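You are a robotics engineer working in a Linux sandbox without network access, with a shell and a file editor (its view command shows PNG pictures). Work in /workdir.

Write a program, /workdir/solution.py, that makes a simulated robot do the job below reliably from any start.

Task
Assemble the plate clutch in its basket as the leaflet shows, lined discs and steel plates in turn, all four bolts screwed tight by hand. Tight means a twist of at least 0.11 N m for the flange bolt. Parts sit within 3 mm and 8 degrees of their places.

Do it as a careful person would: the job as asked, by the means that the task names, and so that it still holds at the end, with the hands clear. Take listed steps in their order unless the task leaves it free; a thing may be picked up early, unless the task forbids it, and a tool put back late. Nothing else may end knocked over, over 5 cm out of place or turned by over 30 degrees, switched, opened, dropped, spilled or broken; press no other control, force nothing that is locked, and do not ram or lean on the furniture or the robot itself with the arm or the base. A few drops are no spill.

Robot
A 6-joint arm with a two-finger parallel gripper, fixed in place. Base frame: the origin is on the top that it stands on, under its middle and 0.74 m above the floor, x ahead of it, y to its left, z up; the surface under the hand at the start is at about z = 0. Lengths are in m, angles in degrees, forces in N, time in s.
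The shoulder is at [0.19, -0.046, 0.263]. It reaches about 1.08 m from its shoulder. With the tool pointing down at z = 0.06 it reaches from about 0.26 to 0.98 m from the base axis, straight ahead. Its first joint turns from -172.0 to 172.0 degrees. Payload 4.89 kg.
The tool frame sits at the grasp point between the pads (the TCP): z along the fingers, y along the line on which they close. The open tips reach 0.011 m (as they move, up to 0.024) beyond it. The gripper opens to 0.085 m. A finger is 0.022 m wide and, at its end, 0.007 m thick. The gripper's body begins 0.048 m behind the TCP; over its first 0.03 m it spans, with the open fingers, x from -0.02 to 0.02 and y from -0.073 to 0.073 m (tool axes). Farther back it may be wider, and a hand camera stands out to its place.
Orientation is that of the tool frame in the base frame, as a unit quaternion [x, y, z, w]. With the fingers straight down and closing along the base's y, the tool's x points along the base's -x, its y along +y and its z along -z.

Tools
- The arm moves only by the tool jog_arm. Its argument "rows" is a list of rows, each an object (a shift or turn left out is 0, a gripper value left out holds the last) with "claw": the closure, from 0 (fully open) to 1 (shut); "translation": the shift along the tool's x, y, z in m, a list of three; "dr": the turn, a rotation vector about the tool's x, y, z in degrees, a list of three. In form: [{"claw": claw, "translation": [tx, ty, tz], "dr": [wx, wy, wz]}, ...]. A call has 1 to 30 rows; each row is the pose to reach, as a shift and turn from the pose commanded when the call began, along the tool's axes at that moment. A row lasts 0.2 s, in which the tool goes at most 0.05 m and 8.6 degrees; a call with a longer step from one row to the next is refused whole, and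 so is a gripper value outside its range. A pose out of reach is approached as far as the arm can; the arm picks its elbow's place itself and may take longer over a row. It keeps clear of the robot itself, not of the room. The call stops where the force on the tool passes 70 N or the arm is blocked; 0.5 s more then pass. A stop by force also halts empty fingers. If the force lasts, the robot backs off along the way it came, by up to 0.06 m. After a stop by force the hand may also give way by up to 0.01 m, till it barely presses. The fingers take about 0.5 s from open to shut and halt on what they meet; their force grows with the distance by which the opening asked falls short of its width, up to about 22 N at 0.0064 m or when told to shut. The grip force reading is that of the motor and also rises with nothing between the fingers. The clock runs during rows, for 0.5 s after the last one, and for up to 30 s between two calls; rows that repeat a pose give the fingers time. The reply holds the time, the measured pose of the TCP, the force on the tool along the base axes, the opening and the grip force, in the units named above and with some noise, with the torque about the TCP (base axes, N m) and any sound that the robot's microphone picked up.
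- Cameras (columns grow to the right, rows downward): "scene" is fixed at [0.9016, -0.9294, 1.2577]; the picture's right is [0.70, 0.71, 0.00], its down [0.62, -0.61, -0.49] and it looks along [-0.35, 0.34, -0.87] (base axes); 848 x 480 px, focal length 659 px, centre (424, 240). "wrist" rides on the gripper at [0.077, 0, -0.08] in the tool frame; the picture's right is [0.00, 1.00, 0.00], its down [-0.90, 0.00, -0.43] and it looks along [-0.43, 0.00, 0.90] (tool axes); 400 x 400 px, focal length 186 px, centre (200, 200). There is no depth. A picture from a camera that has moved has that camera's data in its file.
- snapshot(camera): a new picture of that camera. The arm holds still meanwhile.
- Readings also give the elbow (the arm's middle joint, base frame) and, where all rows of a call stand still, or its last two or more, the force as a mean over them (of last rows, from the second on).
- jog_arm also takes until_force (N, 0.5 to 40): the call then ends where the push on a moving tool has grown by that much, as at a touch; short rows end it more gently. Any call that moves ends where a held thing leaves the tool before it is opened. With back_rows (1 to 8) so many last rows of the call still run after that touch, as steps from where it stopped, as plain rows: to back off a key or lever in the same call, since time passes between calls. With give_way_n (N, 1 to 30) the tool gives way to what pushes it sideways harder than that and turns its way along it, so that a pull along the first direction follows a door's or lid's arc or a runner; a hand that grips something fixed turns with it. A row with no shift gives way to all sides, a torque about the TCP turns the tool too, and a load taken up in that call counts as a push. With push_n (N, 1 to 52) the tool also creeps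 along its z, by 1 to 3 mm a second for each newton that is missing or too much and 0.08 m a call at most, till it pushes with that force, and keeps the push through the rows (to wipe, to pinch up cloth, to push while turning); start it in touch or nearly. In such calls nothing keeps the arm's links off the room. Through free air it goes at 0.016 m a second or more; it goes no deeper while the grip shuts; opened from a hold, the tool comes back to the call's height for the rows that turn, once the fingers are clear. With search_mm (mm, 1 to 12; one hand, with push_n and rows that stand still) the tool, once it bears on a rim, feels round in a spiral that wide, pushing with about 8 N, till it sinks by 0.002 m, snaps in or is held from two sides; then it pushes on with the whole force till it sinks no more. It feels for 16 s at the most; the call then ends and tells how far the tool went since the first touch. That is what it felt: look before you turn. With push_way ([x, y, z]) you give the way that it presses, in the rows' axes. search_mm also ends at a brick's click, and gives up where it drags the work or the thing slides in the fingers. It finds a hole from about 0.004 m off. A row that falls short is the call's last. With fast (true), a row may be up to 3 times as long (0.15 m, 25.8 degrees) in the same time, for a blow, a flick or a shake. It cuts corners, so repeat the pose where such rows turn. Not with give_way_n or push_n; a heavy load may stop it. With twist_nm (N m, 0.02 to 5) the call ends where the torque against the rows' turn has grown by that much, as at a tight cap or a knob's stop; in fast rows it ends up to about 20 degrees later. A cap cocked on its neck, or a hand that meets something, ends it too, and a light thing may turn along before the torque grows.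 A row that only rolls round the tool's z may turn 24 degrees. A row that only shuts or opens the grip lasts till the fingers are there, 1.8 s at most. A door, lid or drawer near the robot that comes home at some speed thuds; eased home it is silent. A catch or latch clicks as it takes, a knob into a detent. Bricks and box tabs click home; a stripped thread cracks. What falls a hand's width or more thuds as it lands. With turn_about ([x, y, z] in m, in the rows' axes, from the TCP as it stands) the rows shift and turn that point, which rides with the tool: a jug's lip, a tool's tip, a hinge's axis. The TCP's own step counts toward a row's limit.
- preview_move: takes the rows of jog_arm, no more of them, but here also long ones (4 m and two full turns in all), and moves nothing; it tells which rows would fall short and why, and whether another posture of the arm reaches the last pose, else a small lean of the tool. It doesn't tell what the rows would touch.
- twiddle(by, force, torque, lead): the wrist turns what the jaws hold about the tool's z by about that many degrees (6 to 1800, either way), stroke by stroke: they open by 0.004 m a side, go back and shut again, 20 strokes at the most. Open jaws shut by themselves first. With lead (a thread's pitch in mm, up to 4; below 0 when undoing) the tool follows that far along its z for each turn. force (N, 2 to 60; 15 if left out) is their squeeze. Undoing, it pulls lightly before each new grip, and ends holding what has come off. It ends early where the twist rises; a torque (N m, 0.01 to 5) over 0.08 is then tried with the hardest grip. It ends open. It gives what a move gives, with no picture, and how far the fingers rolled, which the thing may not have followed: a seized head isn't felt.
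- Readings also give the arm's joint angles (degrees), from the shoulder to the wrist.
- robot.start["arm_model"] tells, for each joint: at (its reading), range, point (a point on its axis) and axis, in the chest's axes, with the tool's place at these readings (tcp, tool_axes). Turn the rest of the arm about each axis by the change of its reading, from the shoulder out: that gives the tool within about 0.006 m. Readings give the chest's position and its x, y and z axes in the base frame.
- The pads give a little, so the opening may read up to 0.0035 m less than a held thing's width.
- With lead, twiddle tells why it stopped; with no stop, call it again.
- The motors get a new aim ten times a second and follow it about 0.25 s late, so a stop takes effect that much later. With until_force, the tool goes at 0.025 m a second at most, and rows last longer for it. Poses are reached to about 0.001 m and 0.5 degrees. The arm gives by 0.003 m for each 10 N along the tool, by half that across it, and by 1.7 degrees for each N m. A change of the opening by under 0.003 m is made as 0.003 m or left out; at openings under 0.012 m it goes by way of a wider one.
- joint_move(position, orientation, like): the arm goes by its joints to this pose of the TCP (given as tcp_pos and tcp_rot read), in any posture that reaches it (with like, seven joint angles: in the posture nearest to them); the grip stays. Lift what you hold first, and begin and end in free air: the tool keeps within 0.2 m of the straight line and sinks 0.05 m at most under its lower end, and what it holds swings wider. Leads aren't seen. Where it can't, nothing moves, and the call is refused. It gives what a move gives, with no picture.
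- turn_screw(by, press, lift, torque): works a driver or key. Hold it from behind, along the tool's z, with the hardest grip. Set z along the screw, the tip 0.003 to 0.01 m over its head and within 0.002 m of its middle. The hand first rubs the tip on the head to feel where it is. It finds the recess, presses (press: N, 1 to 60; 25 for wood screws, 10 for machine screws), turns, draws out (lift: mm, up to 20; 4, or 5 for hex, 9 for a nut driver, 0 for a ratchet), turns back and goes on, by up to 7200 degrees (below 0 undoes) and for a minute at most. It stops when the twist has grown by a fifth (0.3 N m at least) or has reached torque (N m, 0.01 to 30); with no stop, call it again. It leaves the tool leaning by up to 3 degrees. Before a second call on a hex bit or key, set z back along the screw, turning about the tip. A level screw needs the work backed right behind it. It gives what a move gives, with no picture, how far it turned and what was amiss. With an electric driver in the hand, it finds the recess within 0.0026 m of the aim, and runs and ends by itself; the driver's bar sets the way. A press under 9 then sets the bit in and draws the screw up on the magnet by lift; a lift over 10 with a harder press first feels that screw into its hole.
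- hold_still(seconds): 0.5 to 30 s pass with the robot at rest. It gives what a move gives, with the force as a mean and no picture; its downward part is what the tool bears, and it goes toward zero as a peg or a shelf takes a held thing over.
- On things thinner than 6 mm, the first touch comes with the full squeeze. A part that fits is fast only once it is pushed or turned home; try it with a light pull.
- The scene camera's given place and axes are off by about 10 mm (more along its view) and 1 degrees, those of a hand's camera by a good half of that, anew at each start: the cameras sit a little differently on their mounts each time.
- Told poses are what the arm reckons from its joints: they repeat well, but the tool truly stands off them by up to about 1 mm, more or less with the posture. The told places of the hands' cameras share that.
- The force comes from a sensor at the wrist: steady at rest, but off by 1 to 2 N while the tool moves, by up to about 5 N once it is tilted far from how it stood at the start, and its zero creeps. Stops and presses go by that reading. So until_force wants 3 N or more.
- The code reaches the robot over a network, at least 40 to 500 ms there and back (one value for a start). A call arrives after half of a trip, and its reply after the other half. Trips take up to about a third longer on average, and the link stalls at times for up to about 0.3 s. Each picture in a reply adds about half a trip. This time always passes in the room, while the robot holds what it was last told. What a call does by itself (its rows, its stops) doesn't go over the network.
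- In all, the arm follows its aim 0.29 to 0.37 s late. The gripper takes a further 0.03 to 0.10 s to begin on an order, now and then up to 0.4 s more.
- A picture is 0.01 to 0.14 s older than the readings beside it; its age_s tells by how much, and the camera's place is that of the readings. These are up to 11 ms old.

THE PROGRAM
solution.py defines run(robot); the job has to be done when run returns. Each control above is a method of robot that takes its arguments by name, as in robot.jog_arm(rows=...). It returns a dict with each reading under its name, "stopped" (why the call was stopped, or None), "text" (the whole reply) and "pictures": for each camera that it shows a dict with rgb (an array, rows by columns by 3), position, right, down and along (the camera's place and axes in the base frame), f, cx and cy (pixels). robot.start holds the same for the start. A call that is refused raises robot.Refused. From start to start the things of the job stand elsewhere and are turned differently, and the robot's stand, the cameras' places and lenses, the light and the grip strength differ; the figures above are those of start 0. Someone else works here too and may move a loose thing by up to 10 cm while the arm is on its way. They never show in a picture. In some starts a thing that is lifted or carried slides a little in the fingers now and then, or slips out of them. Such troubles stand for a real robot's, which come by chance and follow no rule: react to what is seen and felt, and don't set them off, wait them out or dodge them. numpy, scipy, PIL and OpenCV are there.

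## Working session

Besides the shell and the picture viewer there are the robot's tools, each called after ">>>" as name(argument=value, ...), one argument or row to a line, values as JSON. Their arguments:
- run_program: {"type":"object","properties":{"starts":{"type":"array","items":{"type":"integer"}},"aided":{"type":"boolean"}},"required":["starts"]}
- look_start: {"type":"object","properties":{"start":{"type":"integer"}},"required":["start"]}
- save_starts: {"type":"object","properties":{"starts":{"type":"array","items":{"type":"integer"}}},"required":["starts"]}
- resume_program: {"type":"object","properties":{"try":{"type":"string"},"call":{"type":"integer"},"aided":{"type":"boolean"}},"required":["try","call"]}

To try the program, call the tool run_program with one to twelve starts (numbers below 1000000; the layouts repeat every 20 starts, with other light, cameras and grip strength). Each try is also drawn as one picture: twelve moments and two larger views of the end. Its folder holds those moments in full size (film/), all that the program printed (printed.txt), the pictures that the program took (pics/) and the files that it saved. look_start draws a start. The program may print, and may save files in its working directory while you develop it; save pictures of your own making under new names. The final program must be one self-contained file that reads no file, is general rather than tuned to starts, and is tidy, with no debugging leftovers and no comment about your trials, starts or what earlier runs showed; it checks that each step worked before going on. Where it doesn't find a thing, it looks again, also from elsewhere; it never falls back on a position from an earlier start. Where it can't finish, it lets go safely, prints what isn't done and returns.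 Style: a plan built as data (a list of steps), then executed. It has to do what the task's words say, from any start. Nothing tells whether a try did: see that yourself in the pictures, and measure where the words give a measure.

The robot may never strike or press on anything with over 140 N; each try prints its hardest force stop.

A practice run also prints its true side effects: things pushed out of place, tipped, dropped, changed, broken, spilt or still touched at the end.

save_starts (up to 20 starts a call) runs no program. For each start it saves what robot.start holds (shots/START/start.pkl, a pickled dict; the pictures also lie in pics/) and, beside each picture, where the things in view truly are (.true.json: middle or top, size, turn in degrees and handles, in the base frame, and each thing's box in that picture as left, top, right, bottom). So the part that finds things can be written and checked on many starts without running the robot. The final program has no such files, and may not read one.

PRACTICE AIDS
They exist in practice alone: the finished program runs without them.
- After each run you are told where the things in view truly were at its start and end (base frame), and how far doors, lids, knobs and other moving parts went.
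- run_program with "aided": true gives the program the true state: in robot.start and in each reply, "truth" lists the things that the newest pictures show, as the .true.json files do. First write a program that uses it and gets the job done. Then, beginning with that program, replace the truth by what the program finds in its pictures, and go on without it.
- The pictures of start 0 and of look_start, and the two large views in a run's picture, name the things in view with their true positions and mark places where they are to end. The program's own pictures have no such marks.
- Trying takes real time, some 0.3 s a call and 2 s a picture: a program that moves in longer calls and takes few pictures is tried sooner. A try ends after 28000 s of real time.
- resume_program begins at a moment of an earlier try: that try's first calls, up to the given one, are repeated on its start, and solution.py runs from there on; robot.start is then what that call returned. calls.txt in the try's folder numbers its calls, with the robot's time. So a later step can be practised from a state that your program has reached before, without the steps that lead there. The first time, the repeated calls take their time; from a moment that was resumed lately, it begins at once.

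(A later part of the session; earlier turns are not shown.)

```bash
cd /workdir; wc -l src/*; ls runs | tail -12; cat dev/build.sh
```

```text
   141 src/a_head.py
   163 src/b_parts.py
   338 src/c_see.py
   239 src/d_arm.py
   348 src/e_bench.py
   156 src/f_grasp.py
   563 src/g_job.py
    53 src/h_plan.py
  2001 total
047_start214
047_start215
047_start218
047_start219
048_start210
049_start214
050_start100
050_start101
050_start102
050_start106
050_start108
050_start110
#!/bin/bash
# usage: build.sh [python line appended to the practice build] | build.sh final
cd /workdir
if [ "$1" = final ]; then cat src/*.py > solution.py; else cat src/*.py dev/wrap.py > solution.py; echo "$1" >> solution.py; fi
python3 -m py_compile solution.py && rm -rf __pycache__ && wc -l solution.py
```

```bash
cd /workdir; cat src/g_job.py
```

```text
# ---------------------------------------------------------------- handling

@dataclass(frozen=True)
class Seat:
    """The heights of a part's middle on the way into its place, and how it is pushed in."""
    meets: float            # where it can first run into something
    caught: float           # from where on it falls home by itself
    let_go: float
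    push: float = 0.0       # N, with which to feel for the way in


SEATS = {WASHER: Seat(0.069, 0.06, 0.055, 3.0), CENTRE: Seat(0.089, 0.085, 0.068, 12.0),
         DISC: Seat(0.0835, 0.0818, 0.079), PLATE: Seat(0.083, 0.081, 0.078), COVER: Seat(0.103, 0.09, 0.072, 8.0),
         PUSH_PIECE: Seat(0.085, 0.081, 0.072, 6.0), SPRING: Seat(0.1035, 0.099, 0.085, 4.0),
         BOLT: Seat(0.1015, 0.0985, 0.094, 6.0)}
PUSH_PIECE_ON_POST = Seat(0.106, 0.1025, 0.096, 6.0)
HOVER = 0.035               # how far over a grasp the last look is taken
PROBES = [radius * heading(angle) for radius, count in ((0.0, 1), (0.001, 6), (0.002, 10))
          for angle in np.arange(0, 360, 360 / count)]     # where a hand whose hold is slight tries for a hole
OVER_BASKET = 0.122         # the height at which a part waits over its place
SURVEY = ((0.03, 0.2), (-0.3, -0.1, 0.1, 0.3))      # where the camera looks down from, in the board's axes
WIDE_SURVEY = ((0.02, 0.13, 0.24), (-0.4, -0.2, 0.0, 0.2, 0.4))


@dataclass(eq=False)
class Held:
    """The part in the fingers."""
    part: object
    frame: Frame            # in the tool's frame
    hold: Hold
    taken: Frame            # where the tool stood in taking it
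    failures: int = 0


class Hand:
    """Finds parts, takes them and lowers them into place."""

    def __init__(self, robot):
        self.arm = Arm(robot)
        self.eyes = Eyes(self.arm)
        self.bench, self.held = None, None
        self.stale = True           # whether the bench may have changed since it was surveyed
        self.shunned = []           # the frames of grasps that came to nothing

    def survey(self, xs, ys):
        basket = self.bench.basket
        views = [self.eyes.look_down(placed([x, y * (-1) ** k, 0], basket), 0.19, basket[YAW], OPEN)
                 for k, x in enumerate(xs) for y in ys]
        if self.bench.top is None:
            self.bench.map_table(views)
        self.bench.refresh(views)
        self.stale = False

    def look_in(self):
        """A picture straight down into the basket."""
        self.bench.things = [thing for thing in self.bench.things if not self.bench.in_basket(thing.pose)]
        return self.eyes.look_down(self.bench.basket, 0.125, self.bench.basket[YAW], 0.05)

    def search_basket(self, part):
        basket = self.bench.basket
        views = [self.look_in()] + [self.eyes.look_down(placed([0.04, y, 0], basket), 0.14, basket[YAW])
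                                    for y in (-0.05, 0.05)]
        self.bench.find_astray(part, views)

    def locate(self, part):
        """Looks for the loose parts of this kind, in more places for as long as one of them is missing."""
        if self.held:
            return
        if self.stale:
            self.survey(*SURVEY)
        if self.bench.missing(part):
            self.search_basket(part)
        if sum(thing.part is part for thing in self.bench.things) < self.bench.loose[part]:
            self.survey(*WIDE_SURVEY)

    def look_closely(self, point):
        """Measures the parts round this point anew, from straight above and from one side."""
        basket, views = self.bench.basket, []
        aside = heading(basket[YAW] + 90.0)
        for spot in (point[:3] + 0.06 * np.sign((point - basket)[:3] @ aside) * aside, point[:3]):
            frames = [Frame.tool([*spot[:2], height] - CAMERA_OFFSET * heading(side), side)
                      for side in basket[YAW] + SIDES[::3] for height in (0.13, 0.16, 0.19)]
            option = self.choose([Option(frame, (frame.place[Z] - 0.13) / 0.03) for frame in frames], (OPEN,))
            views.append(self.eyes.look(option.frame, OPEN) if option else self.eyes.look_down(spot, 0.19, basket[YAW]))
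        self.bench.refresh(views, point, 0.03)

    def choose(self, options, widths=None, floor=0.0, without=None):
        """The least awkward of the options that leaves the hand room and that the arm reaches, or None."""
        def awkward(option):
            frame = option.frame
            misses = sum(apart(frame.place, miss.place) < 0.004 and frame.angle_to(miss) < 12 for miss in self.shunned)
            turn = abs(wrap(frame.side - self.bench.basket[YAW])) if frame.tilt < 30 else 0.0
            return option.awkward + 2 * misses + turn / 360

        solids, ranked = self.bench.solids(floor, without), []
        for cost, option in sorted(((awkward(option), option) for option in options), key=lambda pair: pair[0]):
            if sum(other <= cost for other, _ in ranked) >= 4:
                break
            if self.arm.may_reach(option.frame):
                room = clearance(option.frame, widths or (option.hold.before, option.hold.width), solids, floor)
                room = min(room, (gaps(forearm_end(option.frame), self.bench.walls) - FOREARM) / 5)
                if room > (option.hold or Hold).room:
                    ranked.append((cost + 4 * max(0.0, 1 - room / 0.0035) ** 2, option))
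        ranked.sort(key=lambda pair: pair[0])
        return next((option for _, option in ranked[:8] if self.arm.reaches(option.frame)), None)

    def astray(self, part):
        """The things of this kind that are in the basket without being home."""
        return [thing for thing in self.bench.things if thing.part is part and self.bench.in_basket(thing.pose)]

    def candidates(self, part):
        """What to take next: one that is astray, or else the surest of its kind, those that lie and near ones first."""
        bench = self.bench
        things = sorted((thing for thing in bench.things if thing.part is part), key=lambda thing: -thing.sureness)
        return self.astray(part) or sorted(things[:bench.loose[part]],
                                           key=lambda thing: (thing.upright, apart(thing.pose, bench.basket)))

    def fetch(self, part):
        """Takes a loose part of this kind so that it can go straight to its place, shifting it first if need be."""
        bench = self.bench
        if self.held and self.held.failures > 1:
            self.lay_down()
        for _ in range(4):
            if self.held:
                return
            ways = (shifting_grasps, fitting_grasps) if self.astray(part) else (fitting_grasps, shifting_grasps)
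            for thing in self.candidates(part)[:1]:
                missed = any(apart(thing.pose, frame.place) < 0.06 for frame in self.shunned)
                if not self.astray(part) and (missed or bench.has_fallen(thing)):
                    self.look_closely(thing.pose)
            things = self.candidates(part)
            for grasps, thing in product(ways, things):
                option = self.choose(grasps(thing, bench.under(thing)), floor=bench.under(thing), without=thing)
                if option:
                    self.take(thing, option)
                    if grasps is shifting_grasps:
                        self.lay_down()
                    break
            else:
                self.stale = True
                if things and part is WASHER:
                    self.slide(things[0])
                raise Trouble(f'no {part.name} is within reach' if things else f'no {part.name} is to be seen')
        if not self.held:
            raise Trouble(f'the {part.name} cannot be laid where it is easy to take')

    def way_out(self, washer, floor):
        """A path round the basket's axis to a spot where the washer can be taken, or None. Fallen parts may yield."""
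        bench, shares = self.bench, np.linspace(0, 1, 25)
        radius, angle = apart(washer.pose, bench.basket), bearing(washer.pose - bench.basket)
        outs = [0.033 - radius] if bench.in_basket(washer.pose) else np.arange(-0.06, 0.061, 0.015)
        paths = [bench.basket[:3] + [(radius + share * out) * heading(angle + share * turn) for share in shares]
                 for out, turn in product(outs, np.degrees(np.arange(-0.105, 0.106, 0.015) / radius))]
        firm = bench.solids(floor + 0.001, washer, *filter(bench.has_fallen, bench.things))
        for path in sorted(paths, key=lambda path: apart(path[0], path[-1])):
            there = Thing(WASHER, np.array([*path[-1, :2], floor + WASHER.height / 2, 0, 0, 0]))
            rooms = beside(path, firm).min(axis=1)
            if (apart(path[0], path[-1]) > 0.005 and rooms.min() > min(rooms[0], WASHER.radius) - 0.003
                    and beside(path[-1], bench.solids(floor + 0.001, washer)).min() > WASHER.radius + 0.002
                    and self.choose(washer_grasps(there, floor), (0.052, 0.038), floor, washer)):
                return path
        return None

    def slide(self, washer):
        """Slides a washer that leaves the fingers no room to a freer spot, with their shut tips pressed on it."""
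        arm, floor = self.arm, self.bench.under(washer)
        path = self.way_out(washer, floor)
        option = self.choose([Option(tips_at(washer.pose[:3] + 0.001 * UP, side, 0.0, 0.0), 0.0) for side in SIDES],
                             (0.0,), floor, washer)
        if option and path is not None:
            arm.travel(option.frame.shifted(HOVER * UP), 0.0)
            arm.lower(option.frame.shifted(-0.003 * UP), 0.002, 3.0)
            arm.jog([arm.row(arm.aim.shifted(shift)) for shift in path - path[0]], push_n=4)

    def take(self, thing, option):
        arm, part, hold, pose, frame = self.arm, thing.part, option.hold, thing.pose, option.frame
        way = -frame.axes.apply(UP) if part in (CENTRE, COVER) else UP
        arm.travel(frame.shifted(HOVER * way), hold.before)
        self.shunned.append(frame)
        self.stale = True
        if not self.bench.in_basket(pose):
            pose = self.bench.confirm(thing, self.eyes.snap())
            if pose is None:
                raise Trouble(f'the {part.name} is not where it was seen')
            frame = Frame.of(pose) * Frame.of(thing.pose).inv() * frame
        self.bench.things.remove(thing)
        if arm.lower(frame, 0.005, 4.0, way) and arm.tool.place[Z] > frame.place[Z] + 0.0012:
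            raise Trouble(f'the fingers met something on the way to the {part.name}')
        if hold.brushing:
            arm.lower(frame.shifted(-0.004 * UP), 0.001, 3.0)
        arm.grip(*hold.stages)
        if hold.spread:
            arm.spread(hold.spread)
        self.held = Held(part, in_hand(part, pose, arm.tool), hold, arm.tool)
        self.check_hold()
        arm.rise()
        self.check_hold()
        self.shunned.pop()
        self.stale = False

    def check_hold(self):
        held = self.held
        if not held.hold.held[0] <= self.arm.width <= held.hold.held[1]:
            self.abandon()
            raise Trouble(f'the fingers do not hold the {held.part.name}')

    def abandon(self):
        """Ends a doubtful hold. Unless the fingers are shut on nothing, they let go where they took the part."""
        arm, held = self.arm, self.held
        self.held, self.stale = None, True
        if arm.width > 0.003 and np.linalg.norm(arm.tool.place - held.taken.place) > 0.005:
            arm.travel(held.taken.shifted(HOVER * UP))
            arm.lower(held.taken, 0.005, 3.0)
        arm.let_go(held.hold.after)

    def measure_held(self):
        """Measures how a flat part sits in the fingers, which hide what shows the turn of the centre."""
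        held, tool, view = self.held, self.arm.tool, self.eyes.snap()
        part, turning = held.part, () if held.part is CENTRE else held.part.turning
        guesses = [tool * Frame(held.frame.place, Rot.from_euler('y', swing, degrees=True) * held.frame.axes)
                   for swing in ((0, 12, -12, 24, -24, 36, -36) if part is WASHER else (0, 3.5, -3.5))]
        pose = max((scan(part, guess.pose, [view], 0.003, 0.001, part.turns(4.5 * len(turning), 1.5),
                         np.arange(-0.004, 0.0091, 0.001)) for guess in guesses), key=lambda found: found[1])[0]
        tilted = fit(part, pose, [view], (X, Y, Z, PITCH, ROLL) + turning)
        if part is WASHER:      # so small that one view tells its height and slant less well than the grasp does
            kept = fit(part, scan(part, guesses[0].pose, [view], 0.002, 0.001)[0], [view], (X, Y))
            pose = plainer(part, kept, tilted, [view], 0.1)
        else:
            pose = plainer(part, fit(part, pose * [1, 1, 1, 1, 0, 0], [view], (X, Y, Z) + turning), tilted, [view])
        if score(part, pose, [view])[0] > 0.4:
            held.frame = tool.inv() * Frame.of(pose)
        elif part in RINGS:
            self.abandon()
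            raise Trouble(f'the {part.name} is not to be seen on the fingers')

    def carrying(self, poses):
        """The options of holding the part at these poses. A level hand comes best from the side away from the arm."""
        for pose, awkward in poses:
            frame = Frame.of(pose) * self.held.frame.inv()
            wrist = bearing(frame.axes.apply(-UP))
            yield Option(frame, awkward + (frame.tilt > 30) * abs(wrap(wrist - bearing(frame.place - COLUMN))) / 60,
                         self.held.hold, np.array(pose))

    def release(self):
        hold, self.held = self.held.hold, None
        self.arm.let_go(hold.after)
        self.arm.rise(0.145)

    def free_rests(self):
        """Poses for the held ring or washer on blocks that bear nothing."""
        bench, part, lay = self.bench, self.held.part, self.held.taken * self.held.frame
        for spot in placed(RESTS[part], bench.basket) + part.height / 2 * UP:
            bare = all(apart(spot, thing.pose) > part.radius + 0.015 for thing in bench.things)
            if bare and apart(spot, COLUMN) > 0.3:
                for turn, fall in product(SIDES, (0.0, 0.002, 0.004, 0.006)):
                    yield [*spot + fall * UP, lay.pose[YAW] + turn, 0, 0], apart(spot, lay.place) / 0.3 + fall / 0.002

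    def free_spots(self):
        """Poses for the held part on the board, as it lay before. One that stood on its head is tipped over."""
        bench, held, lay = self.bench, self.held, self.held.taken * self.held.frame
        flat, axes, fall = isinstance(held.part, Flat), lay.axes, 0.0005
        if not flat and held.part is not SPRING and axes.apply(UP)[Z] < -0.9:
            axes, fall = Rot.from_rotvec(55 * heading(held.taken.side - 90.0), degrees=True) * axes, 0.005
        axis = axes.apply(UP)
        rest = held.part.height / 2 if flat else held.part.drop(np.degrees(np.arccos(np.clip(axis[Z], -1, 1))))
        grid = box(np.arange(0.02, 0.2, 0.02), np.arange(-0.36, 0.37, 0.02), (BOARD_TOP + rest + fall,))
        spots = placed(grid, bench.basket)
        rooms = beside(spots, bench.solids(BOARD_TOP)).min(axis=1) - (held.part.radius if flat else 0.0)
        facing = bearing(axis) if abs(axis[Z]) < 0.9 else held.taken.side
        for (spot, room), turn in product(zip(spots, rooms), (0, 45, -45, 90, -90)):
            if room > 0.005 and apart(spot, COLUMN) > 0.33:
                yield (Frame(spot, axes).turned(bench.basket[YAW] + turn - facing).pose,
                       max(0.0, 0.04 - room) / 0.005 + apart(spot, lay.place) / 0.3 + abs(turn) / 90)

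    def lay_down(self):
        """Lays the held part where there is room all round it, and looks how it came to rest."""
        arm, bench, part, hold = self.arm, self.bench, self.held.part, self.held.hold
        poses = self.free_rests() if part in RESTS else self.free_spots()
        option = self.choose(self.carrying(poses), (hold.width, hold.after), BOARD_TOP)
        if option is None:
            self.abandon()
            raise Trouble(f'there is no room to lay the {part.name} down')
        arm.travel(option.frame.shifted(0.02 * UP))
        self.check_hold()
        arm.lower(option.frame.shifted(-0.001 * UP), 0.002, 3.0)
        self.release()
        if isinstance(part, Turned):
            self.look_closely(option.pose)
        else:
            view = self.eyes.look_down(option.pose, 0.15, bench.basket[YAW], OPEN)
            bench.refresh([view], option.pose, 0.03)

    def insert(self, spots, yaws, seat):
        """Lowers the held part into the best of these spots and lets go."""
        arm, held = self.arm, self.held
        part, wide = held.part, held.part in (CENTRE, COVER, *RINGS)
        heights = (OVER_BASKET,) if wide else np.linspace(seat.let_go, seat.caught - 0.0015, 4)
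        leans = (0, -4, -8) if held.frame.tilt > 45 else (0,)       # a level hand may need its wrist a little higher
        from_foot = Frame(part.height / 2 * UP, Rot.identity())
        poses = (((Frame.of([*spot[:2], z - part.height / 2, yaw, lean, 0]) * from_foot).pose,
                  (z - heights[0]) / 0.006 + 0.1 * rank - lean / 4)
                 for (rank, spot), z, yaw, lean in product(enumerate(spots), heights, yaws, leans))
        option = self.choose(self.carrying(poses), (held.hold.width, held.hold.after), 0.082 if wide else 0.0)
        held.failures += 1 if option else 2
        if option is None:
            raise Trouble(f'the hand has no room to put the {part.name} in')

        def tool_at(z):
            return Frame.of([*option.pose[:2], z, *option.pose[YAW:]]) * held.frame.inv()

        def height():
            return (arm.tool * held.frame).place[Z]

        arm.travel(tool_at(OVER_BASKET))
        self.check_hold()
        if isinstance(part, Flat):
            self.measure_held()
        lowest, caught = seat.let_go if wide else option.pose[Z], seat.caught
        if part in RINGS:
            lowest = max(lowest, CENTRE_RIM + 0.002 + fingertip(arm.width) - tool_at(0.0).place[Z])
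            caught = max(caught, lowest + 0.0015)
        stopped = (arm.lower(tool_at(max(seat.meets + 0.003, lowest)), 0.005, 3.0)
                   or arm.lower(tool_at(lowest), 0.0013, 3.5))
        if stopped and (option.frame.tilt > 30 or part is WASHER):
            for offset in PROBES:
                if height() < caught:
                    break
                arm.move(tool_at(seat.meets + 0.0015).shifted(offset))
                arm.lower(tool_at(lowest).shifted(offset), 0.0013, min(seat.push, 5.0))
        elif stopped and seat.push and height() > (lowest + 0.003 if wide else caught):
            arm.press(seat.push, search_mm=3)
        self.check_hold()
        if height() > caught:
            raise Trouble(f'the {part.name} did not go in')
        self.release()

    def recover(self, trouble=None):
        """Gets the hand out into free air after trouble."""
        if isinstance(trouble, Slip):
            self.held, self.stale = None, True
        self.arm.rise()
        if self.held:
            self.check_hold()


# ---------------------------------------------------------------- the clutch

THREAD_PITCH = 0.001
TIGHT = 0.11                # N m
HEAD_HIGH, HEAD_LOW = 0.0995, 0.093     # where the fingertips take a bolt that is just put in, and one that is home


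class Job(Hand):
    """The steps of the plan. Each has an action and a check."""

    def __init__(self, robot):
        super().__init__(robot)
        self.centre = None          # the pose of the splined centre in the basket
        self.sprung, self.filled, self.bolted = set(), set(), set()     # posts, by their bearings

    def post(self, angle, z=0.0):
        """The pose of a part that stands on the axis of this post."""
        return np.array([*placed(POST_CIRCLE * heading(angle), self.centre)[:2], z, 0, 0, 0])

    def posts(self, but):
        return [self.post(angle) for angle in POST_BEARINGS if angle not in but]

    def find_bench(self, step):
        self.bench = Bench(self.eyes.find_basket())

    def bench_is_known(self, step):
        return self.bench is not None

    def turn_of(self, part):
        """The yaw at which a flat part meshes: with the centre's splines and posts, or with the basket's."""
        return (self.centre if part in (PLATE, COVER) else self.bench.basket)[YAW]

    def fit_flat(self, step):
        part = step.part
        self.locate(part)
        if part in RINGS and self.astray(part):
            return self.coax(self.astray(part)[0])
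        self.fetch(part)
        yaws = SIDES if part is WASHER else self.turn_of(part) + np.arange(0, 360, part.period)
        self.insert([self.centre if part is COVER else self.bench.basket], yaws, SEATS[part])

    def coax(self, ring):
        """Wiggles a ring that hangs on the splines or in the slots, with the fingertips on its face. One that hangs
        askew is also drawn toward its high side, which then slips off the centre's rim."""
        arm, basket = self.arm, self.bench.basket
        high = -unit(ring.axis * [1, 1, 0]) * (Frame.of(ring.pose).tilt > 4)
        option = self.choose([Option(tips_at([*basket[:2], 0.1], bearing(high) + turn, 0.0, OPEN), 0.0)
                              for turn in (90, -90)], (OPEN,))
        if option is None:
            raise Trouble(f'the hand cannot get at the {ring.part.name}')
        arm.travel(option.frame, OPEN)
        arm.lower(option.frame.at_height(CENTRE_RIM + fingertip(OPEN) - 0.002), 0.0015, 3.0)
        turn = wrap(self.turn_of(ring.part) - ring.pose[YAW], ring.part.period)
        arm.jog([arm.row(arm.aim.turned(share * turn + wiggle).shifted(0.003 * share * high)) for share, wiggle
                 in ((0.3, 0), (0.6, 0), (1, 0), (1, 3), (1, 6), (1, 2), (1, -2), (1, -6), (1, -3), (1, 0))], push_n=3)
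        arm.rise(0.145)

    def washer_is_home(self, step):
        """It is seen as a true circle round the shaft, down on the basket's floor."""
        view, home = self.look_in(), self.bench.basket + [0, 0, step.height, 0, 0, 0]
        if judged(WASHER, fit(WASHER, home, [view], (X, Y), (2.0, 1.5)), [view]).sureness < 0.58:
            return False
        self.bench.fix(Thing(WASHER, home))
        return True

    def flat_is_home(self, step):
        """It is seen on the basket's axis at its height. A plate's teeth are hidden there."""
        part, view = step.part, self.look_in()
        model = part.outline if part is PLATE else part
        home = np.array([*self.bench.basket[:2], step.height, self.turn_of(part), 0, 0])
        pose = scan(model, home, [view], 0.003, 0.001, model.turns(9, 1.5), (-0.001, 0.0, 0.001))[0]
        pose = fit(model, pose, [view], (X, Y, Z) + model.turning, (2.0, 1.5))
        if judged(model, pose, [view]).sureness < 0.45 or pose[Z] > step.height + 0.003:
            return False
        if part is CENTRE:
            home = self.centre = np.array([*pose[:2], step.height, pose[YAW], 0, 0])
        self.measure_posts(view)
        self.bench.fix(Thing(part, home))
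        return True

    def measure_posts(self, view):
        """Notes which posts no longer show their dark hole in a bright ring, and measures the centre by the others."""
        if self.centre is None:
            return
        ends = {angle: around(1, POST_END, phase=angle) for angle in POST_BEARINGS}
        self.filled = set()
        for angle, edges in ends.items():
            pose = scan(Flat('post', marks=(edges,)), self.centre, [view], 0.0025, 0.0005)[0]
            hole, ring = (view.brightness(arc(radius, 0.02, at=POST_CIRCLE * heading(angle)), pose)
                          for radius in (0.001, 0.0037))
            if np.percentile(hole, 80) > np.percentile(ring, 20) - 0.25:
                self.filled.add(angle)
        if len(self.filled) < 4:
            posts = Flat('posts', marks=tuple(ends[angle] for angle in ends if angle not in self.filled))
            several = len(self.filled) < 3
            pose = scan(posts, self.centre, [view], 0.002, 0.0005, np.arange(-5, 6) if several else (0.0,))[0]
            pose = fit(posts, pose, [view], (X, Y) + several * (YAW,), (1.5, 1.0))
            if score(posts, pose, [view])[0] > 0.5:
                self.centre = pose
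                self.bench.follow(pose)

    def fit_push_piece(self, step):
        """One that is taken lying is only stood in a post, to be taken from above at the next attempt."""
        self.locate(PUSH_PIECE)
        self.fetch(PUSH_PIECE)
        if self.held.frame.tilt > 45:
            self.insert(self.posts(but=()), SIDES, PUSH_PIECE_ON_POST)
        else:
            self.insert([self.bench.basket], SIDES, SEATS[PUSH_PIECE])

    def push_piece_is_home(self, step):
        """Its dark collar hides the shaft's bright end all round, and the centre's boss shows all round the collar."""
        view, basket = self.look_in(), self.bench.basket
        collar, boss = view.brightness(arc(0.0065, 0.0705), basket), view.brightness(arc(0.0122, 0.0655), basket)
        self.measure_posts(view)
        self.bench.things += [Thing(PUSH_PIECE, self.post(angle, 0.0985)) for angle in self.filled]
        if np.percentile(collar, 85) > np.percentile(boss, 25) - 0.1:
            return False
        self.bench.fix(Thing(PUSH_PIECE, basket + [0, 0, step.height, 0, 0, 0]))
        return True

    def fit_spring(self, step):
        self.locate(SPRING)
        self.fetch(SPRING)
        self.insert(self.posts(but=self.sprung), SIDES, SEATS[SPRING])

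    def spring_is_home(self, step):
        """It is seen right down in its pocket, with the end of the post in its middle."""
        view = self.look_in()
        self.measure_posts(view)
        for angle in set(POST_BEARINGS) - self.sprung - self.filled:
            poses = [self.post(angle, step.height + rise) for rise in (0.0, 0.016, 0.027)]
            patch = Patch(view, poses[1], 'blue', 0)
            likes = [likeness(SPRING, pose, [patch], 0.0775) for pose in poses]
            if likes[0] >= max(0.4, *likes):
                self.sprung.add(angle)
                self.bench.fix(Thing(SPRING, poses[0]))
        return len(self.sprung) >= step.count

    def fit_bolt(self, step):
        """A bolt that stands in a post is screwed home. If there is none, one is put in first."""
        def stands(thing):
            return abs(thing.axis[Z]) > 0.9 and any(apart(thing.pose, post) < 0.006 for post in self.posts(but=()))

        self.locate(BOLT)
        if not self.filled - self.bolted or not all(map(stands, self.astray(BOLT))):
            self.fetch(BOLT)
            self.insert(self.posts(but=self.bolted), SIDES, SEATS[BOLT])
            self.measure_posts(self.look_in())
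        for angle in list(self.filled - self.bolted)[:1]:
            self.screw(self.post(angle))
            self.bolted.add(angle)
            self.bench.fix(Thing(BOLT, self.post(angle, step.height)))

    def bolt_is_tight(self, step):
        """It was felt to be tight, and it is seen in its post."""
        self.measure_posts(self.look_in())
        return len(self.bolted & self.filled) >= step.count

    def screw(self, post):
        """Turns the bolt in this post home, stroke by stroke, and tightens it."""
        arm, hold = self.arm, HOLDS[BOLT]

        def rolls(frame, to, step=ROW_ROLL):
            angles = np.linspace(0, to - arm.wrist, 2 + int(abs(to - arm.wrist) / step))[1:]
            return [dict(translation=arm.row(frame)['translation'], dr=[0, 0, float(angle)]) for angle in angles]

        def wind_back(tips, to):
            frame = Frame(np.array([*post[:2], tips + fingertip(hold.width)]), arm.aim.axes)
            rows = rolls(frame, to)
            opening = dict(translation=rows[0]['translation'], claw=claw(hold.after))
            arm.jog([opening] * 2 + rows + [dict(rows[-1], claw=1.0)])
            if not hold.held[0] < arm.width < 0.0195:
                self.stale = True
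                arm.grip(hold.after)
                raise Trouble('the bolt is not in its post')

        tips = HEAD_HIGH
        frame = tips_at([*post[:2], tips], self.bench.basket[YAW], 0.0, hold.width)
        arm.travel(frame.shifted(0.015 * UP), hold.before, 0.145)
        if arm.lower(frame, 0.002, 4.0):
            raise Trouble('the fingers met the head of the bolt')
        for _ in range(12):
            wind_back(tips, -WRIST_LIMIT)
            if arm.jog(rolls(arm.aim, WRIST_LIMIT), push_n=2, twist_nm=0.1):
                wind_back(tips, -100.0)
                twist = self.tighten()
                if twist > TIGHT:
                    print(f'A bolt is tightened with {twist:.2f} N m.')
                    return arm.rise(0.145)
            tips = max(HEAD_LOW, tips - 1.15 * THREAD_PITCH)
        arm.grip(hold.after)
        raise Trouble('the bolt does not get tight')

    def tighten(self):
        """Twists on till the head's corners force the jaws apart. Returns the torque that this took, or else 0."""
        arm = self.arm

        def feel(*rows):
            arm.jog(list(rows))
            return arm.reading['wrist_torque'][Z], arm.width

        feel(*(dict(dr=[0, 0, 6.0 * k]) for k in range(1, 16)))
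        twists, widths = zip(*(feel(dict(dr=[0, 0, 5.0])) for _ in range(12)))
        idle = np.mean([feel(dict(claw=claw(HOLDS[BOLT].after)))[0] for _ in range(3)])
        return np.mean(sorted(twists)[-3:]) - idle if np.ptp(widths) > 0.001 else 0.0

    def stand_clear(self):
        """Puts down whatever is still held, at worst where it was taken, and takes the hand up out of the way."""
        with suppress(Trouble):
            self.recover()
            if self.held:
                self.lay_down()
        if self.held:
            self.abandon()
        self.arm.rise(0.3)
```

```bash
cd /workdir; cat src/e_bench.py src/h_plan.py
```

```text
# ---------------------------------------------------------------- what lies where

MAP = np.arange(-0.6, 0.6, 0.003)       # the grid round the basket that the bench is mapped on
PATTERNS = [(Flat('grooves', marks=(around(37, line((0.05, 0, 0), (0.056, 0, 0), 1)),)), (DISC,)),
            (Flat('rim', marks=(arc(0.06, 0.0)[::2],)), (PLATE, COVER, CENTRE)),
            (Flat('rim', marks=(arc(0.019, 0.0)[::2],)), (WASHER,))]
FACES = [(Flat('face', marks=(arc(radius, 0.0)[::2],), colour=colour), parts) for radius, colour, parts
         in ((0.06, 'lining', (DISC,)), (0.06, 'grey', (PLATE, COVER, CENTRE)), (0.019, 'grey', (WASHER,)))]
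PLAIN_TO_SEE = 0.62                     # the score of a flat part that truly lies as it was fitted


@dataclass(eq=False)
class Thing:
    """A loose part, where it was last seen and how surely."""
    part: object
    pose: np.ndarray
    sureness: float = 1.0

    @property
    def axis(self):
        return axes_of(self.pose).apply(UP)

    @property
    def upright(self):
        return self.axis[Z] > 0.9

    @property
    def lowest(self):
        flat = isinstance(self.part, Flat)
        return self.pose[Z] - (self.part.height / 2 if flat else self.part.drop(self.pose[PITCH]))

    def solids(self):
        part, slope = self.part, np.hypot(*self.axis[:2])

        def step(point, radius, bore=0.0):
            middle = placed(point, self.pose)
            return cylinder(middle, radius, middle[Z] + radius * slope, bore)

        if isinstance(part, Turned):
            return [step(along * UP, radius) for *ends, radius in part.steps for along in np.linspace(*ends, 3)]
        posts = [step(POST_CIRCLE * heading(angle) + 0.0205 * UP, 0.0047) for angle in POST_BEARINGS if part is CENTRE]
        return posts + [step(top * UP, outer, inner)
                        for inner, outer, top in part.profile or ((part.bore, part.radius, part.height / 2),)]

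    def paint(self, mask, view, floor=0.0):
        """Fills the pixels that it covers in this view, as far as it stands over the floor."""
        def fill(image, points, value):
            points = np.maximum(placed(points, self.pose), [-np.inf, -np.inf, floor])
            corners = np.rint(view.project(points)).clip(-3000, 3000).astype(np.int32)
            cv2.fillConvexPoly(image, cv2.convexHull(corners), value)

        own = np.zeros_like(mask)
        if isinstance(self.part, Turned):
            for rims in self.part.rims:
                fill(own, rims, 1)
        else:
            low = -self.part.height / 2
            fill(own, np.vstack([self.part.edges, arc(self.part.radius, low)])[:, :3], 1)
            if self.part.bore:
                fill(own, arc(self.part.bore - 0.001, 0.0)[:, :3], 0)
        mask |= cv2.dilate(own, disc(2))


def nearest(views, point, count=3):
    """The views that show the point best."""
    return sorted(views, key=lambda view: (not view.shows(point), np.linalg.norm(view.position - point[:3])
                                           + apart(view.position, point)))[:count]


def judged(part, pose, views):
    """A flat thing and how surely the views show it. Where its edges are not telling enough, its colour counts."""
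    sureness = float(score(part, pose, views)[0])
    if part is WASHER:
        face = placed(arc(0.015, 0.0)[:, :3], pose)
        sureness *= float(np.max([sample(view.colours['grey'], view.project(face)) for view in views], axis=0).mean())
    elif part in (DISC, PLATE, PLATE.outline):
        red, green, _ = np.median(sample(views[0].rgb, views[0].project(placed(arc(0.053, 0.0)[:, :3], pose))), axis=0)
        sureness *= (red > 1.09 * green) == (part is DISC)
    return Thing(part, pose, sureness)


def surest(things):
    return max(things, key=lambda thing: thing.sureness)


def freedoms(pose):
    """What is left open about a small part's pose: one that stands has only its place."""
    return (X, Y, Z, YAW, PITCH) if 20 < pose[PITCH] < 160 else (X, Y)


class Bench:
    """The board with its fittings, the loose parts on and round it, and whatever stands behind it."""

    def __init__(self, basket):
        self.basket, self.things, self.top, self.walls = basket, [], None, None
        self.ledges, self.fittings = self.on_board(LEDGES), self.on_board(FITTINGS)
        self.loose, self.home, self.discord = dict(KIT), [], None

    def on_board(self, solids):
        solids = np.array(solids)
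        solids[:, :3] = placed(solids[:, :3], self.basket)
        solids[:, YAW] += self.basket[YAW]
        return solids

    def fix(self, thing):
        """Notes a part that is home as one more thing to keep clear of."""
        self.fittings = np.vstack([self.fittings, thing.solids()])
        if isinstance(thing.part, Flat):
            self.ledges = np.vstack([self.ledges, thing.solids()])
        self.home.append(thing)
        self.loose[thing.part] -= 1
        self.things = [other for other in self.things if self.loose[other.part]]

    def follow(self, centre):
        """Moves the board along with the splined centre, since the work can push it a little. What the two differ by
        at first is an error of measurement, which they share."""
        if self.discord is None:
            self.discord = (centre - self.basket) / 2
        shift = (centre - self.discord - self.basket) * [1, 1, 0, 0, 0, 0]
        self.basket = self.basket + shift
        for solids in (self.ledges, self.fittings):
            solids[:, :2] += shift[:2]
        self.home = [Thing(thing.part, thing.pose + shift) for thing in self.home]

    def floor(self, point):
        """The height of the surface at this point."""
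        return float(np.max(self.ledges[:, Z] * (beside(point[:3], self.ledges) < 0)))

    @property
    def fill(self):
        """The height up to which the basket is filled."""
        return self.floor(placed([0.048, 0, 0], self.basket))

    def floors(self, point):
        """The heights of the surfaces that a thing at about this point may rest on."""
        return {self.floor(point[:3] + radius * heading(angle)) for radius in (0, 0.008) for angle in range(0, 360, 45)}

    def under(self, thing):
        """The height of the surface that bears the thing."""
        if isinstance(thing.part, Flat) and self.in_basket(thing.pose):
            return self.fill
        return max(self.floor(thing.pose), min(self.floors(thing.pose), key=lambda floor: abs(floor - thing.lowest)))

    def in_basket(self, point):
        return apart(point, self.basket) < 0.068

    def has_fallen(self, thing):
        """Whether a small part lies on its side, or the washer anywhere but on its ridge."""
        if thing.part is WASHER:
            return apart(thing.pose, placed(RIDGE[:3], self.basket)) > 0.01
        return isinstance(thing.part, Turned) and not thing.upright

    def solids(self, floor, *without):
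        """Everything that stands higher than the floor, but for these things."""
        solids = np.vstack([self.ledges[:1], self.fittings, self.walls]
                           + [thing.solids() for thing in self.things if thing not in without])
        return solids[solids[:, Z] > floor + 0.0005]

    def map_table(self, views):
        """Maps the open top, and what stands behind the board as steps that rise from where the top ends."""
        points = placed(box(MAP, MAP, (0.0,)), self.basket).reshape(len(MAP), len(MAP), 3)
        green = np.max([sample(view.colours['green'] * view.clear, view.project(points)) for view in views], axis=0)
        top = (green > 0.5) | (beside(points, self.ledges[:1])[..., 0] < 0.003)
        top = cv2.morphologyEx(top.astype(np.uint8), cv2.MORPH_OPEN, disc(1))
        top = cv2.morphologyEx(top, cv2.MORPH_CLOSE, disc(9))
        self.top = cv2.erode(top, disc(1))
        behind = np.flatnonzero(MAP < 0)[::-1]
        ends = MAP[behind[top[behind].argmin(axis=0)]]
        self.walls = self.on_board([solid(x - 0.012 * k - 0.05, y, 0.05, 0.01, 0.008 + 0.02 * k)
                                    for x, y in zip(ends[::6], MAP[::6]) if abs(y) < 0.44 for k in range(15)])

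    def on_top(self, points):
        """Whether these points lie over the open top, outside the basket."""
        local = Frame.of(self.basket).inv().apply(points[..., :3])
        cells = np.rint((local[..., :2] - MAP[0]) / (MAP[1] - MAP[0])).clip(0, len(MAP) - 1).astype(int)
        return (self.top[cells[..., X], cells[..., Y]] > 0) & (np.hypot(local[..., X], local[..., Y]) > 0.068)

    def refresh(self, views, middle=None, radius=np.inf):
        """Replaces what is known within the radius of the middle by what these views show there."""
        middle = self.basket if middle is None else middle

        def within(points):
            return (np.linalg.norm(points[..., :2] - middle[:2], axis=-1) < radius) & self.on_top(points)

        self.things = [thing for thing in self.things
                       if apart(thing.pose, middle) > radius or self.in_basket(thing.pose)]
        self.find_flat(views, within)
        for colour, parts in (('blue', (SPRING,)), ('grey', (BOLT, PUSH_PIECE))):
            self.find_small([part for part in parts if self.loose[part]], colour,
                            {view: self.hidden(view, colour) for view in views}, within, BOARD_TOP)

    def missing(self, part):
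        """Whether a loose part of this kind is not plainly accounted for."""
        return sum(thing.part is part and thing.sureness > PLAIN_TO_SEE for thing in self.things) < self.loose[part]

    def find_flat(self, views, within):
        """Tries the missing parts where there is a sign of them: level ones by their edges, leaning ones by colour."""
        grid = placed(box(MAP, MAP, (0.0,)), self.basket)
        grid = grid[within(grid)]
        for fitter, (pattern, parts), z in (*product([self.fit_level], PATTERNS, (0.0235, 0.015)),
                                            *product([self.fit_leaning], FACES, (0.015, 0.035))):
            if not any(map(self.missing, parts)):
                continue
            peaks = pattern_scores(pattern, views, grid + z * UP)
            for _ in range(3 + sum(self.loose[part] for part in parts)):
                for thing in self.things:
                    if thing.part in parts and thing.sureness > PLAIN_TO_SEE:
                        peaks[np.linalg.norm(grid[:, :2] - thing.pose[:2], axis=1) < thing.part.radius] = 0
                wanted = list(filter(self.missing, parts))
                if not wanted or peaks.max(initial=0) < 0.25:
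                    break
                point = grid[peaks.argmax()] + z * UP
                near = nearest(views, point, 2)
                self.note(surest(judged(part, fitter(part, point - part.circles[0][1] * UP, near), near)
                                 for part in wanted))
                peaks[np.linalg.norm(grid[:, :2] - point[:2], axis=1) < 0.012] = 0

    def note(self, found):
        """Adds a flat thing that is borne out, unless one that takes up the same room fits as well."""
        rivals = [thing for thing in self.things if isinstance(thing.part, Flat)
                  and apart(thing.pose, found.pose) < min(thing.part.radius, found.part.radius)
                  and (thing.part is WASHER) == (found.part is WASHER)]
        if found.sureness > max([0.48] + [rival.sureness + 0.04 for rival in rivals]):
            self.things = [thing for thing in self.things if thing not in rivals] + [found]

    def fit_level(self, part, point, views):
        pose = scan(part, np.array([*point, self.basket[YAW], 0, 0]), views, 0.006 if part is DISC else 0.004, 0.002,
                    part.turns(part.period / 2, 3.0 if part in RINGS else 5.0), (-0.003, 0.0, 0.003))[0]
        level = self.rested(part, fit(part, pose, views, (X, Y, Z) + part.turning, (3.0, 1.5)), views)
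        return plainer(part, level, fit(part, pose, views, (X, Y, Z, PITCH, ROLL) + part.turning, (4, 3, 1.5)), views)

    @staticmethod
    def fit_leaning(part, point, views):
        return fit_slanted(part, point, views, 0.008, np.arange(-0.008, 0.021, 0.004))

    @staticmethod
    def rested(part, pose, views):
        """The pose of a level flat part, set exactly on the surface that it seems to lie on."""
        heights = part.height / 2 + np.array([0.0, BOARD_TOP, RIDGE[Z] if part is WASHER else STAND_TOP, BASKET_FLOOR])
        height = heights[np.argmin(abs(heights - pose[Z]))]
        if abs(height - pose[Z]) > 0.004:
            return pose
        return fit(part, [pose[X], pose[Y], height, pose[YAW], 0, 0], views, (X, Y) + part.turning, (2.0, 1.5))

    def find_astray(self, part, views):
        """Looks for a part that lies in or on the basket but is not home."""
        floor = self.fill
        if isinstance(part, Flat):
            heights = np.arange(floor + 0.001, 0.09, 0.004) - part.circles[0][1]
            pose = fit_slanted(part, self.basket, views, 0.044 if part is WASHER else 0.016, heights)
            if part is WASHER and Frame.of(pose).tilt < 8:
                pose = self.rested(part, pose, views)
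            thing = judged(part, pose, views)
            if thing.sureness > (0.2 if part in RINGS else 0.48) and pose[Z] > floor - 0.003:
                self.things.append(thing)
        elif part in (SPRING, BOLT):
            hidden = {view: np.zeros(view.clear.shape, np.uint8) for view in views}
            for view, thing in product(views, [thing for thing in self.home if thing.part is part]):
                thing.paint(hidden[view], view, floor)
            self.find_small([part], 'blue' if part is SPRING else 'zinc', hidden, self.in_basket, floor)

    def hidden(self, view, colour, without=None):
        """1 where the view cannot tell whether a small part of this colour is there."""
        mask = view.bulk.copy()
        for thing in self.things:
            if isinstance(thing.part, Flat):
                thing.paint(mask, view)
        if colour == 'blue':
            mask[cv2.dilate(view.colours['blue'], disc(1)) > 0.3] = 0
        for thing in self.things + [Thing(WHOLE_CLUTCH, self.basket)]:
            if isinstance(thing.part, Turned) and thing is not without:
                thing.paint(mask, view)
        return mask

    def find_small(self, parts, colour, hidden, within, level):
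        """Explains the blobs of a colour one by one, those seen from straight above first. `hidden` is by view."""
        views, tried = list(hidden), []
        while parts:
            blobs = [(view, pixel, point) for view in views
                     for pixel, point in self.blobs(view, colour, hidden[view], level)
                     if within(point) and all(apart(point, other) > 0.012 for other in tried)
                     and apart(point, view.position) < 0.8 * view.position[Z]]
            if not blobs:
                break
            view, pixel, point = min(blobs, key=lambda blob: apart(blob[2], blob[0].position) / blob[0].position[Z])
            tried.append(point)
            patches = [Patch(other, point, colour, hidden[other]) for other in nearest(views, point)]
            thing = self.try_small(parts, view, pixel, patches, level)
            known = any(apart(thing.pose, other.pose) < 0.008 for other in self.things if other.part in parts)
            if thing.sureness > 0.5 and not known and (self.on_top(thing.pose) or within(thing.pose)):
                self.things.append(thing)
                for other in views:
                    thing.paint(hidden[other], other)

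    @staticmethod
    def blobs(view, colour, hidden, level):
        """The pixels and rough places of the patches of this colour that are as big as a small part."""
        mask = ((view.colours[colour] * view.clear > 0.6) & (hidden == 0)).astype(np.uint8)
        _, _, boxes, middles = cv2.connectedComponentsWithStats(cv2.morphologyEx(mask, cv2.MORPH_OPEN, disc(1)))
        points = view.ground(middles, level + 0.01)
        depths = (points - view.position) @ view.axes[:, 2]
        areas = boxes[:, cv2.CC_STAT_AREA] * (depths / view.picture['f']) ** 2
        whole = ((boxes[:, :2] > 5) & (boxes[:, :2] + boxes[:, 2:4] < np.subtract(mask.shape[::-1], 5))).all(axis=1)
        keep = (areas > 7e-5) & (areas < 1.5e-3) & (depths > 0) & whole
        return zip(middles[keep], points[keep])

    def confirm(self, thing, view):
        """The pose of a thing, refined in a view from close by; None if it is not there any more."""
        part, pose = thing.part, thing.pose
        if isinstance(part, Flat):
            pose = scan(part, pose, [view], 0.002, 0.001, part.turns(4, 1))[0]
            pose = fit(part, pose, [view], (X, Y) + part.turning, (2.0, 1.5))
            return pose if score(part, pose, [view])[0] > 0.45 else None
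        patch, floor = Patch(view, pose, part.colour, self.hidden(view, part.colour, thing)), self.under(thing)
        if patch.in_sight(part, pose, floor) < 0.5:
            return pose
        pose = fit_silhouette(part, pose, [patch], floor, (X, Y))[0]
        if likeness(part, pose, [patch], floor) < 0.5 or apart(pose, thing.pose) > (0.003 if thing.upright else 0.004):
            return None
        return pose if thing.upright else thing.pose       # the end of one that lies mirrors the board in this view

    def try_small(self, parts, view, pixel, patches, level):
        """The small part and pose, at about this level, that explain the blob at this pixel best."""
        shade = np.clip(np.mean([patch.shade() for patch in patches]) + 0.03, -0.3, 0.3)
        floors = self.floors(view.ground(pixel, level - 0.004)) | self.floors(view.ground(pixel, level + 0.012))
        floors.add(min(*floors, level))
        guesses = []
        for part in parts:
            for pitch, floor in product(part.pitches, floors):
                yaws = range(0, 360, 20) if 0 < pitch < 180 else (0,)
                height = floor + part.drop(pitch)
                guesses.append((part, floor, [np.array([0, 0, height, yaw, pitch, 0]) for yaw in yaws]))
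            for socket in placed(np.reshape(SOCKETS.get(part, []), (-1, 3)), self.basket):
                if apart(socket, view.ground(pixel, socket[Z] + 0.008)) < 0.008:
                    guesses.append((part, self.floor(socket), [np.array([0, 0, socket[Z], 0, 0, 0])]))
        rough = []
        for part, floor, poses in guesses:
            for pose in poses:
                centroid = placed([0, 0, part.centroid], pose)
                pose[:2] = (view.ground(pixel, centroid[Z]) - centroid)[:2]
            costs = [sum((patch.misfit(part, pose, floor) ** 2).sum() for patch in patches) for pose in poses]
            rough.append((min(costs) * np.exp(-1.5 * shade * part.shade), part, floor, poses[np.argmin(costs)]))
        fine = [(*fit_silhouette(part, pose, patches, floor, freedoms(pose)), part, floor)
                for _, part, floor, pose in sorted(rough, key=lambda guess: guess[0])[:4]]
        pose, _, part, floor = min(fine, key=lambda guess: guess[1] * np.exp(-1.5 * shade * guess[2].shade))
        return Thing(part, pose, likeness(part, pose, patches, floor))


# ---------------------------------------------------------------- the plan

@dataclass(frozen=True)
class Step:
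    name: str
    action: object
    check: object
    part: object = None
    height: float = 0.0     # of the part's middle when it is home
    count: int = 1          # how many parts of its kind are home after the step


PLAN = [
    Step('find the basket', Job.find_bench, Job.bench_is_known),
    Step('centre washer', Job.fit_flat, Job.washer_is_home, WASHER, 0.047),
    Step('splined centre', Job.fit_flat, Job.flat_is_home, CENTRE, 0.068),
    *[Step(f'{part.name} {1 + k // 2}', Job.fit_flat, Job.flat_is_home, part, 0.0535 + 0.0023 * k, 1 + k // 2)
      for k, part in enumerate([DISC, PLATE] * 3 + [DISC])],
    Step('push piece', Job.fit_push_piece, Job.push_piece_is_home, PUSH_PIECE, 0.073),
    Step('spring cover', Job.fit_flat, Job.flat_is_home, COVER, 0.073),
    *[Step(f'spring {1 + k}', Job.fit_spring, Job.spring_is_home, SPRING, 0.076, 1 + k) for k in range(4)],
    *[Step(f'flange bolt {1 + k}', Job.fit_bolt, Job.bolt_is_tight, BOLT, 0.088, 1 + k) for k in range(4)],
]
ATTEMPTS = 15


def perform(job, step, troubles):
    """Tries a step until its check is passed. Returns whether it was."""
    def attempt(action, *arguments):
        try:
            return action(job, *arguments)
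        except troubles as trouble:
            print(f'{step.name}: {trouble}')
            with suppress(*troubles):
                job.recover(trouble)

    for _ in range(ATTEMPTS):
        attempt(step.action, step)
        if job.held is None and attempt(step.check, step):
            return True
    return False


def run(robot):
    job, troubles = Job(robot), (Trouble, robot.Refused)
    left = list(PLAN)
    while left and perform(job, left[0], troubles):
        left.pop(0)
    try:
        job.stand_clear()
    except troubles as trouble:
        print(f'standing clear: {trouble}')
    print('Not done: ' + ', '.join(step.name for step in left) if left else 'The clutch is assembled.')
```

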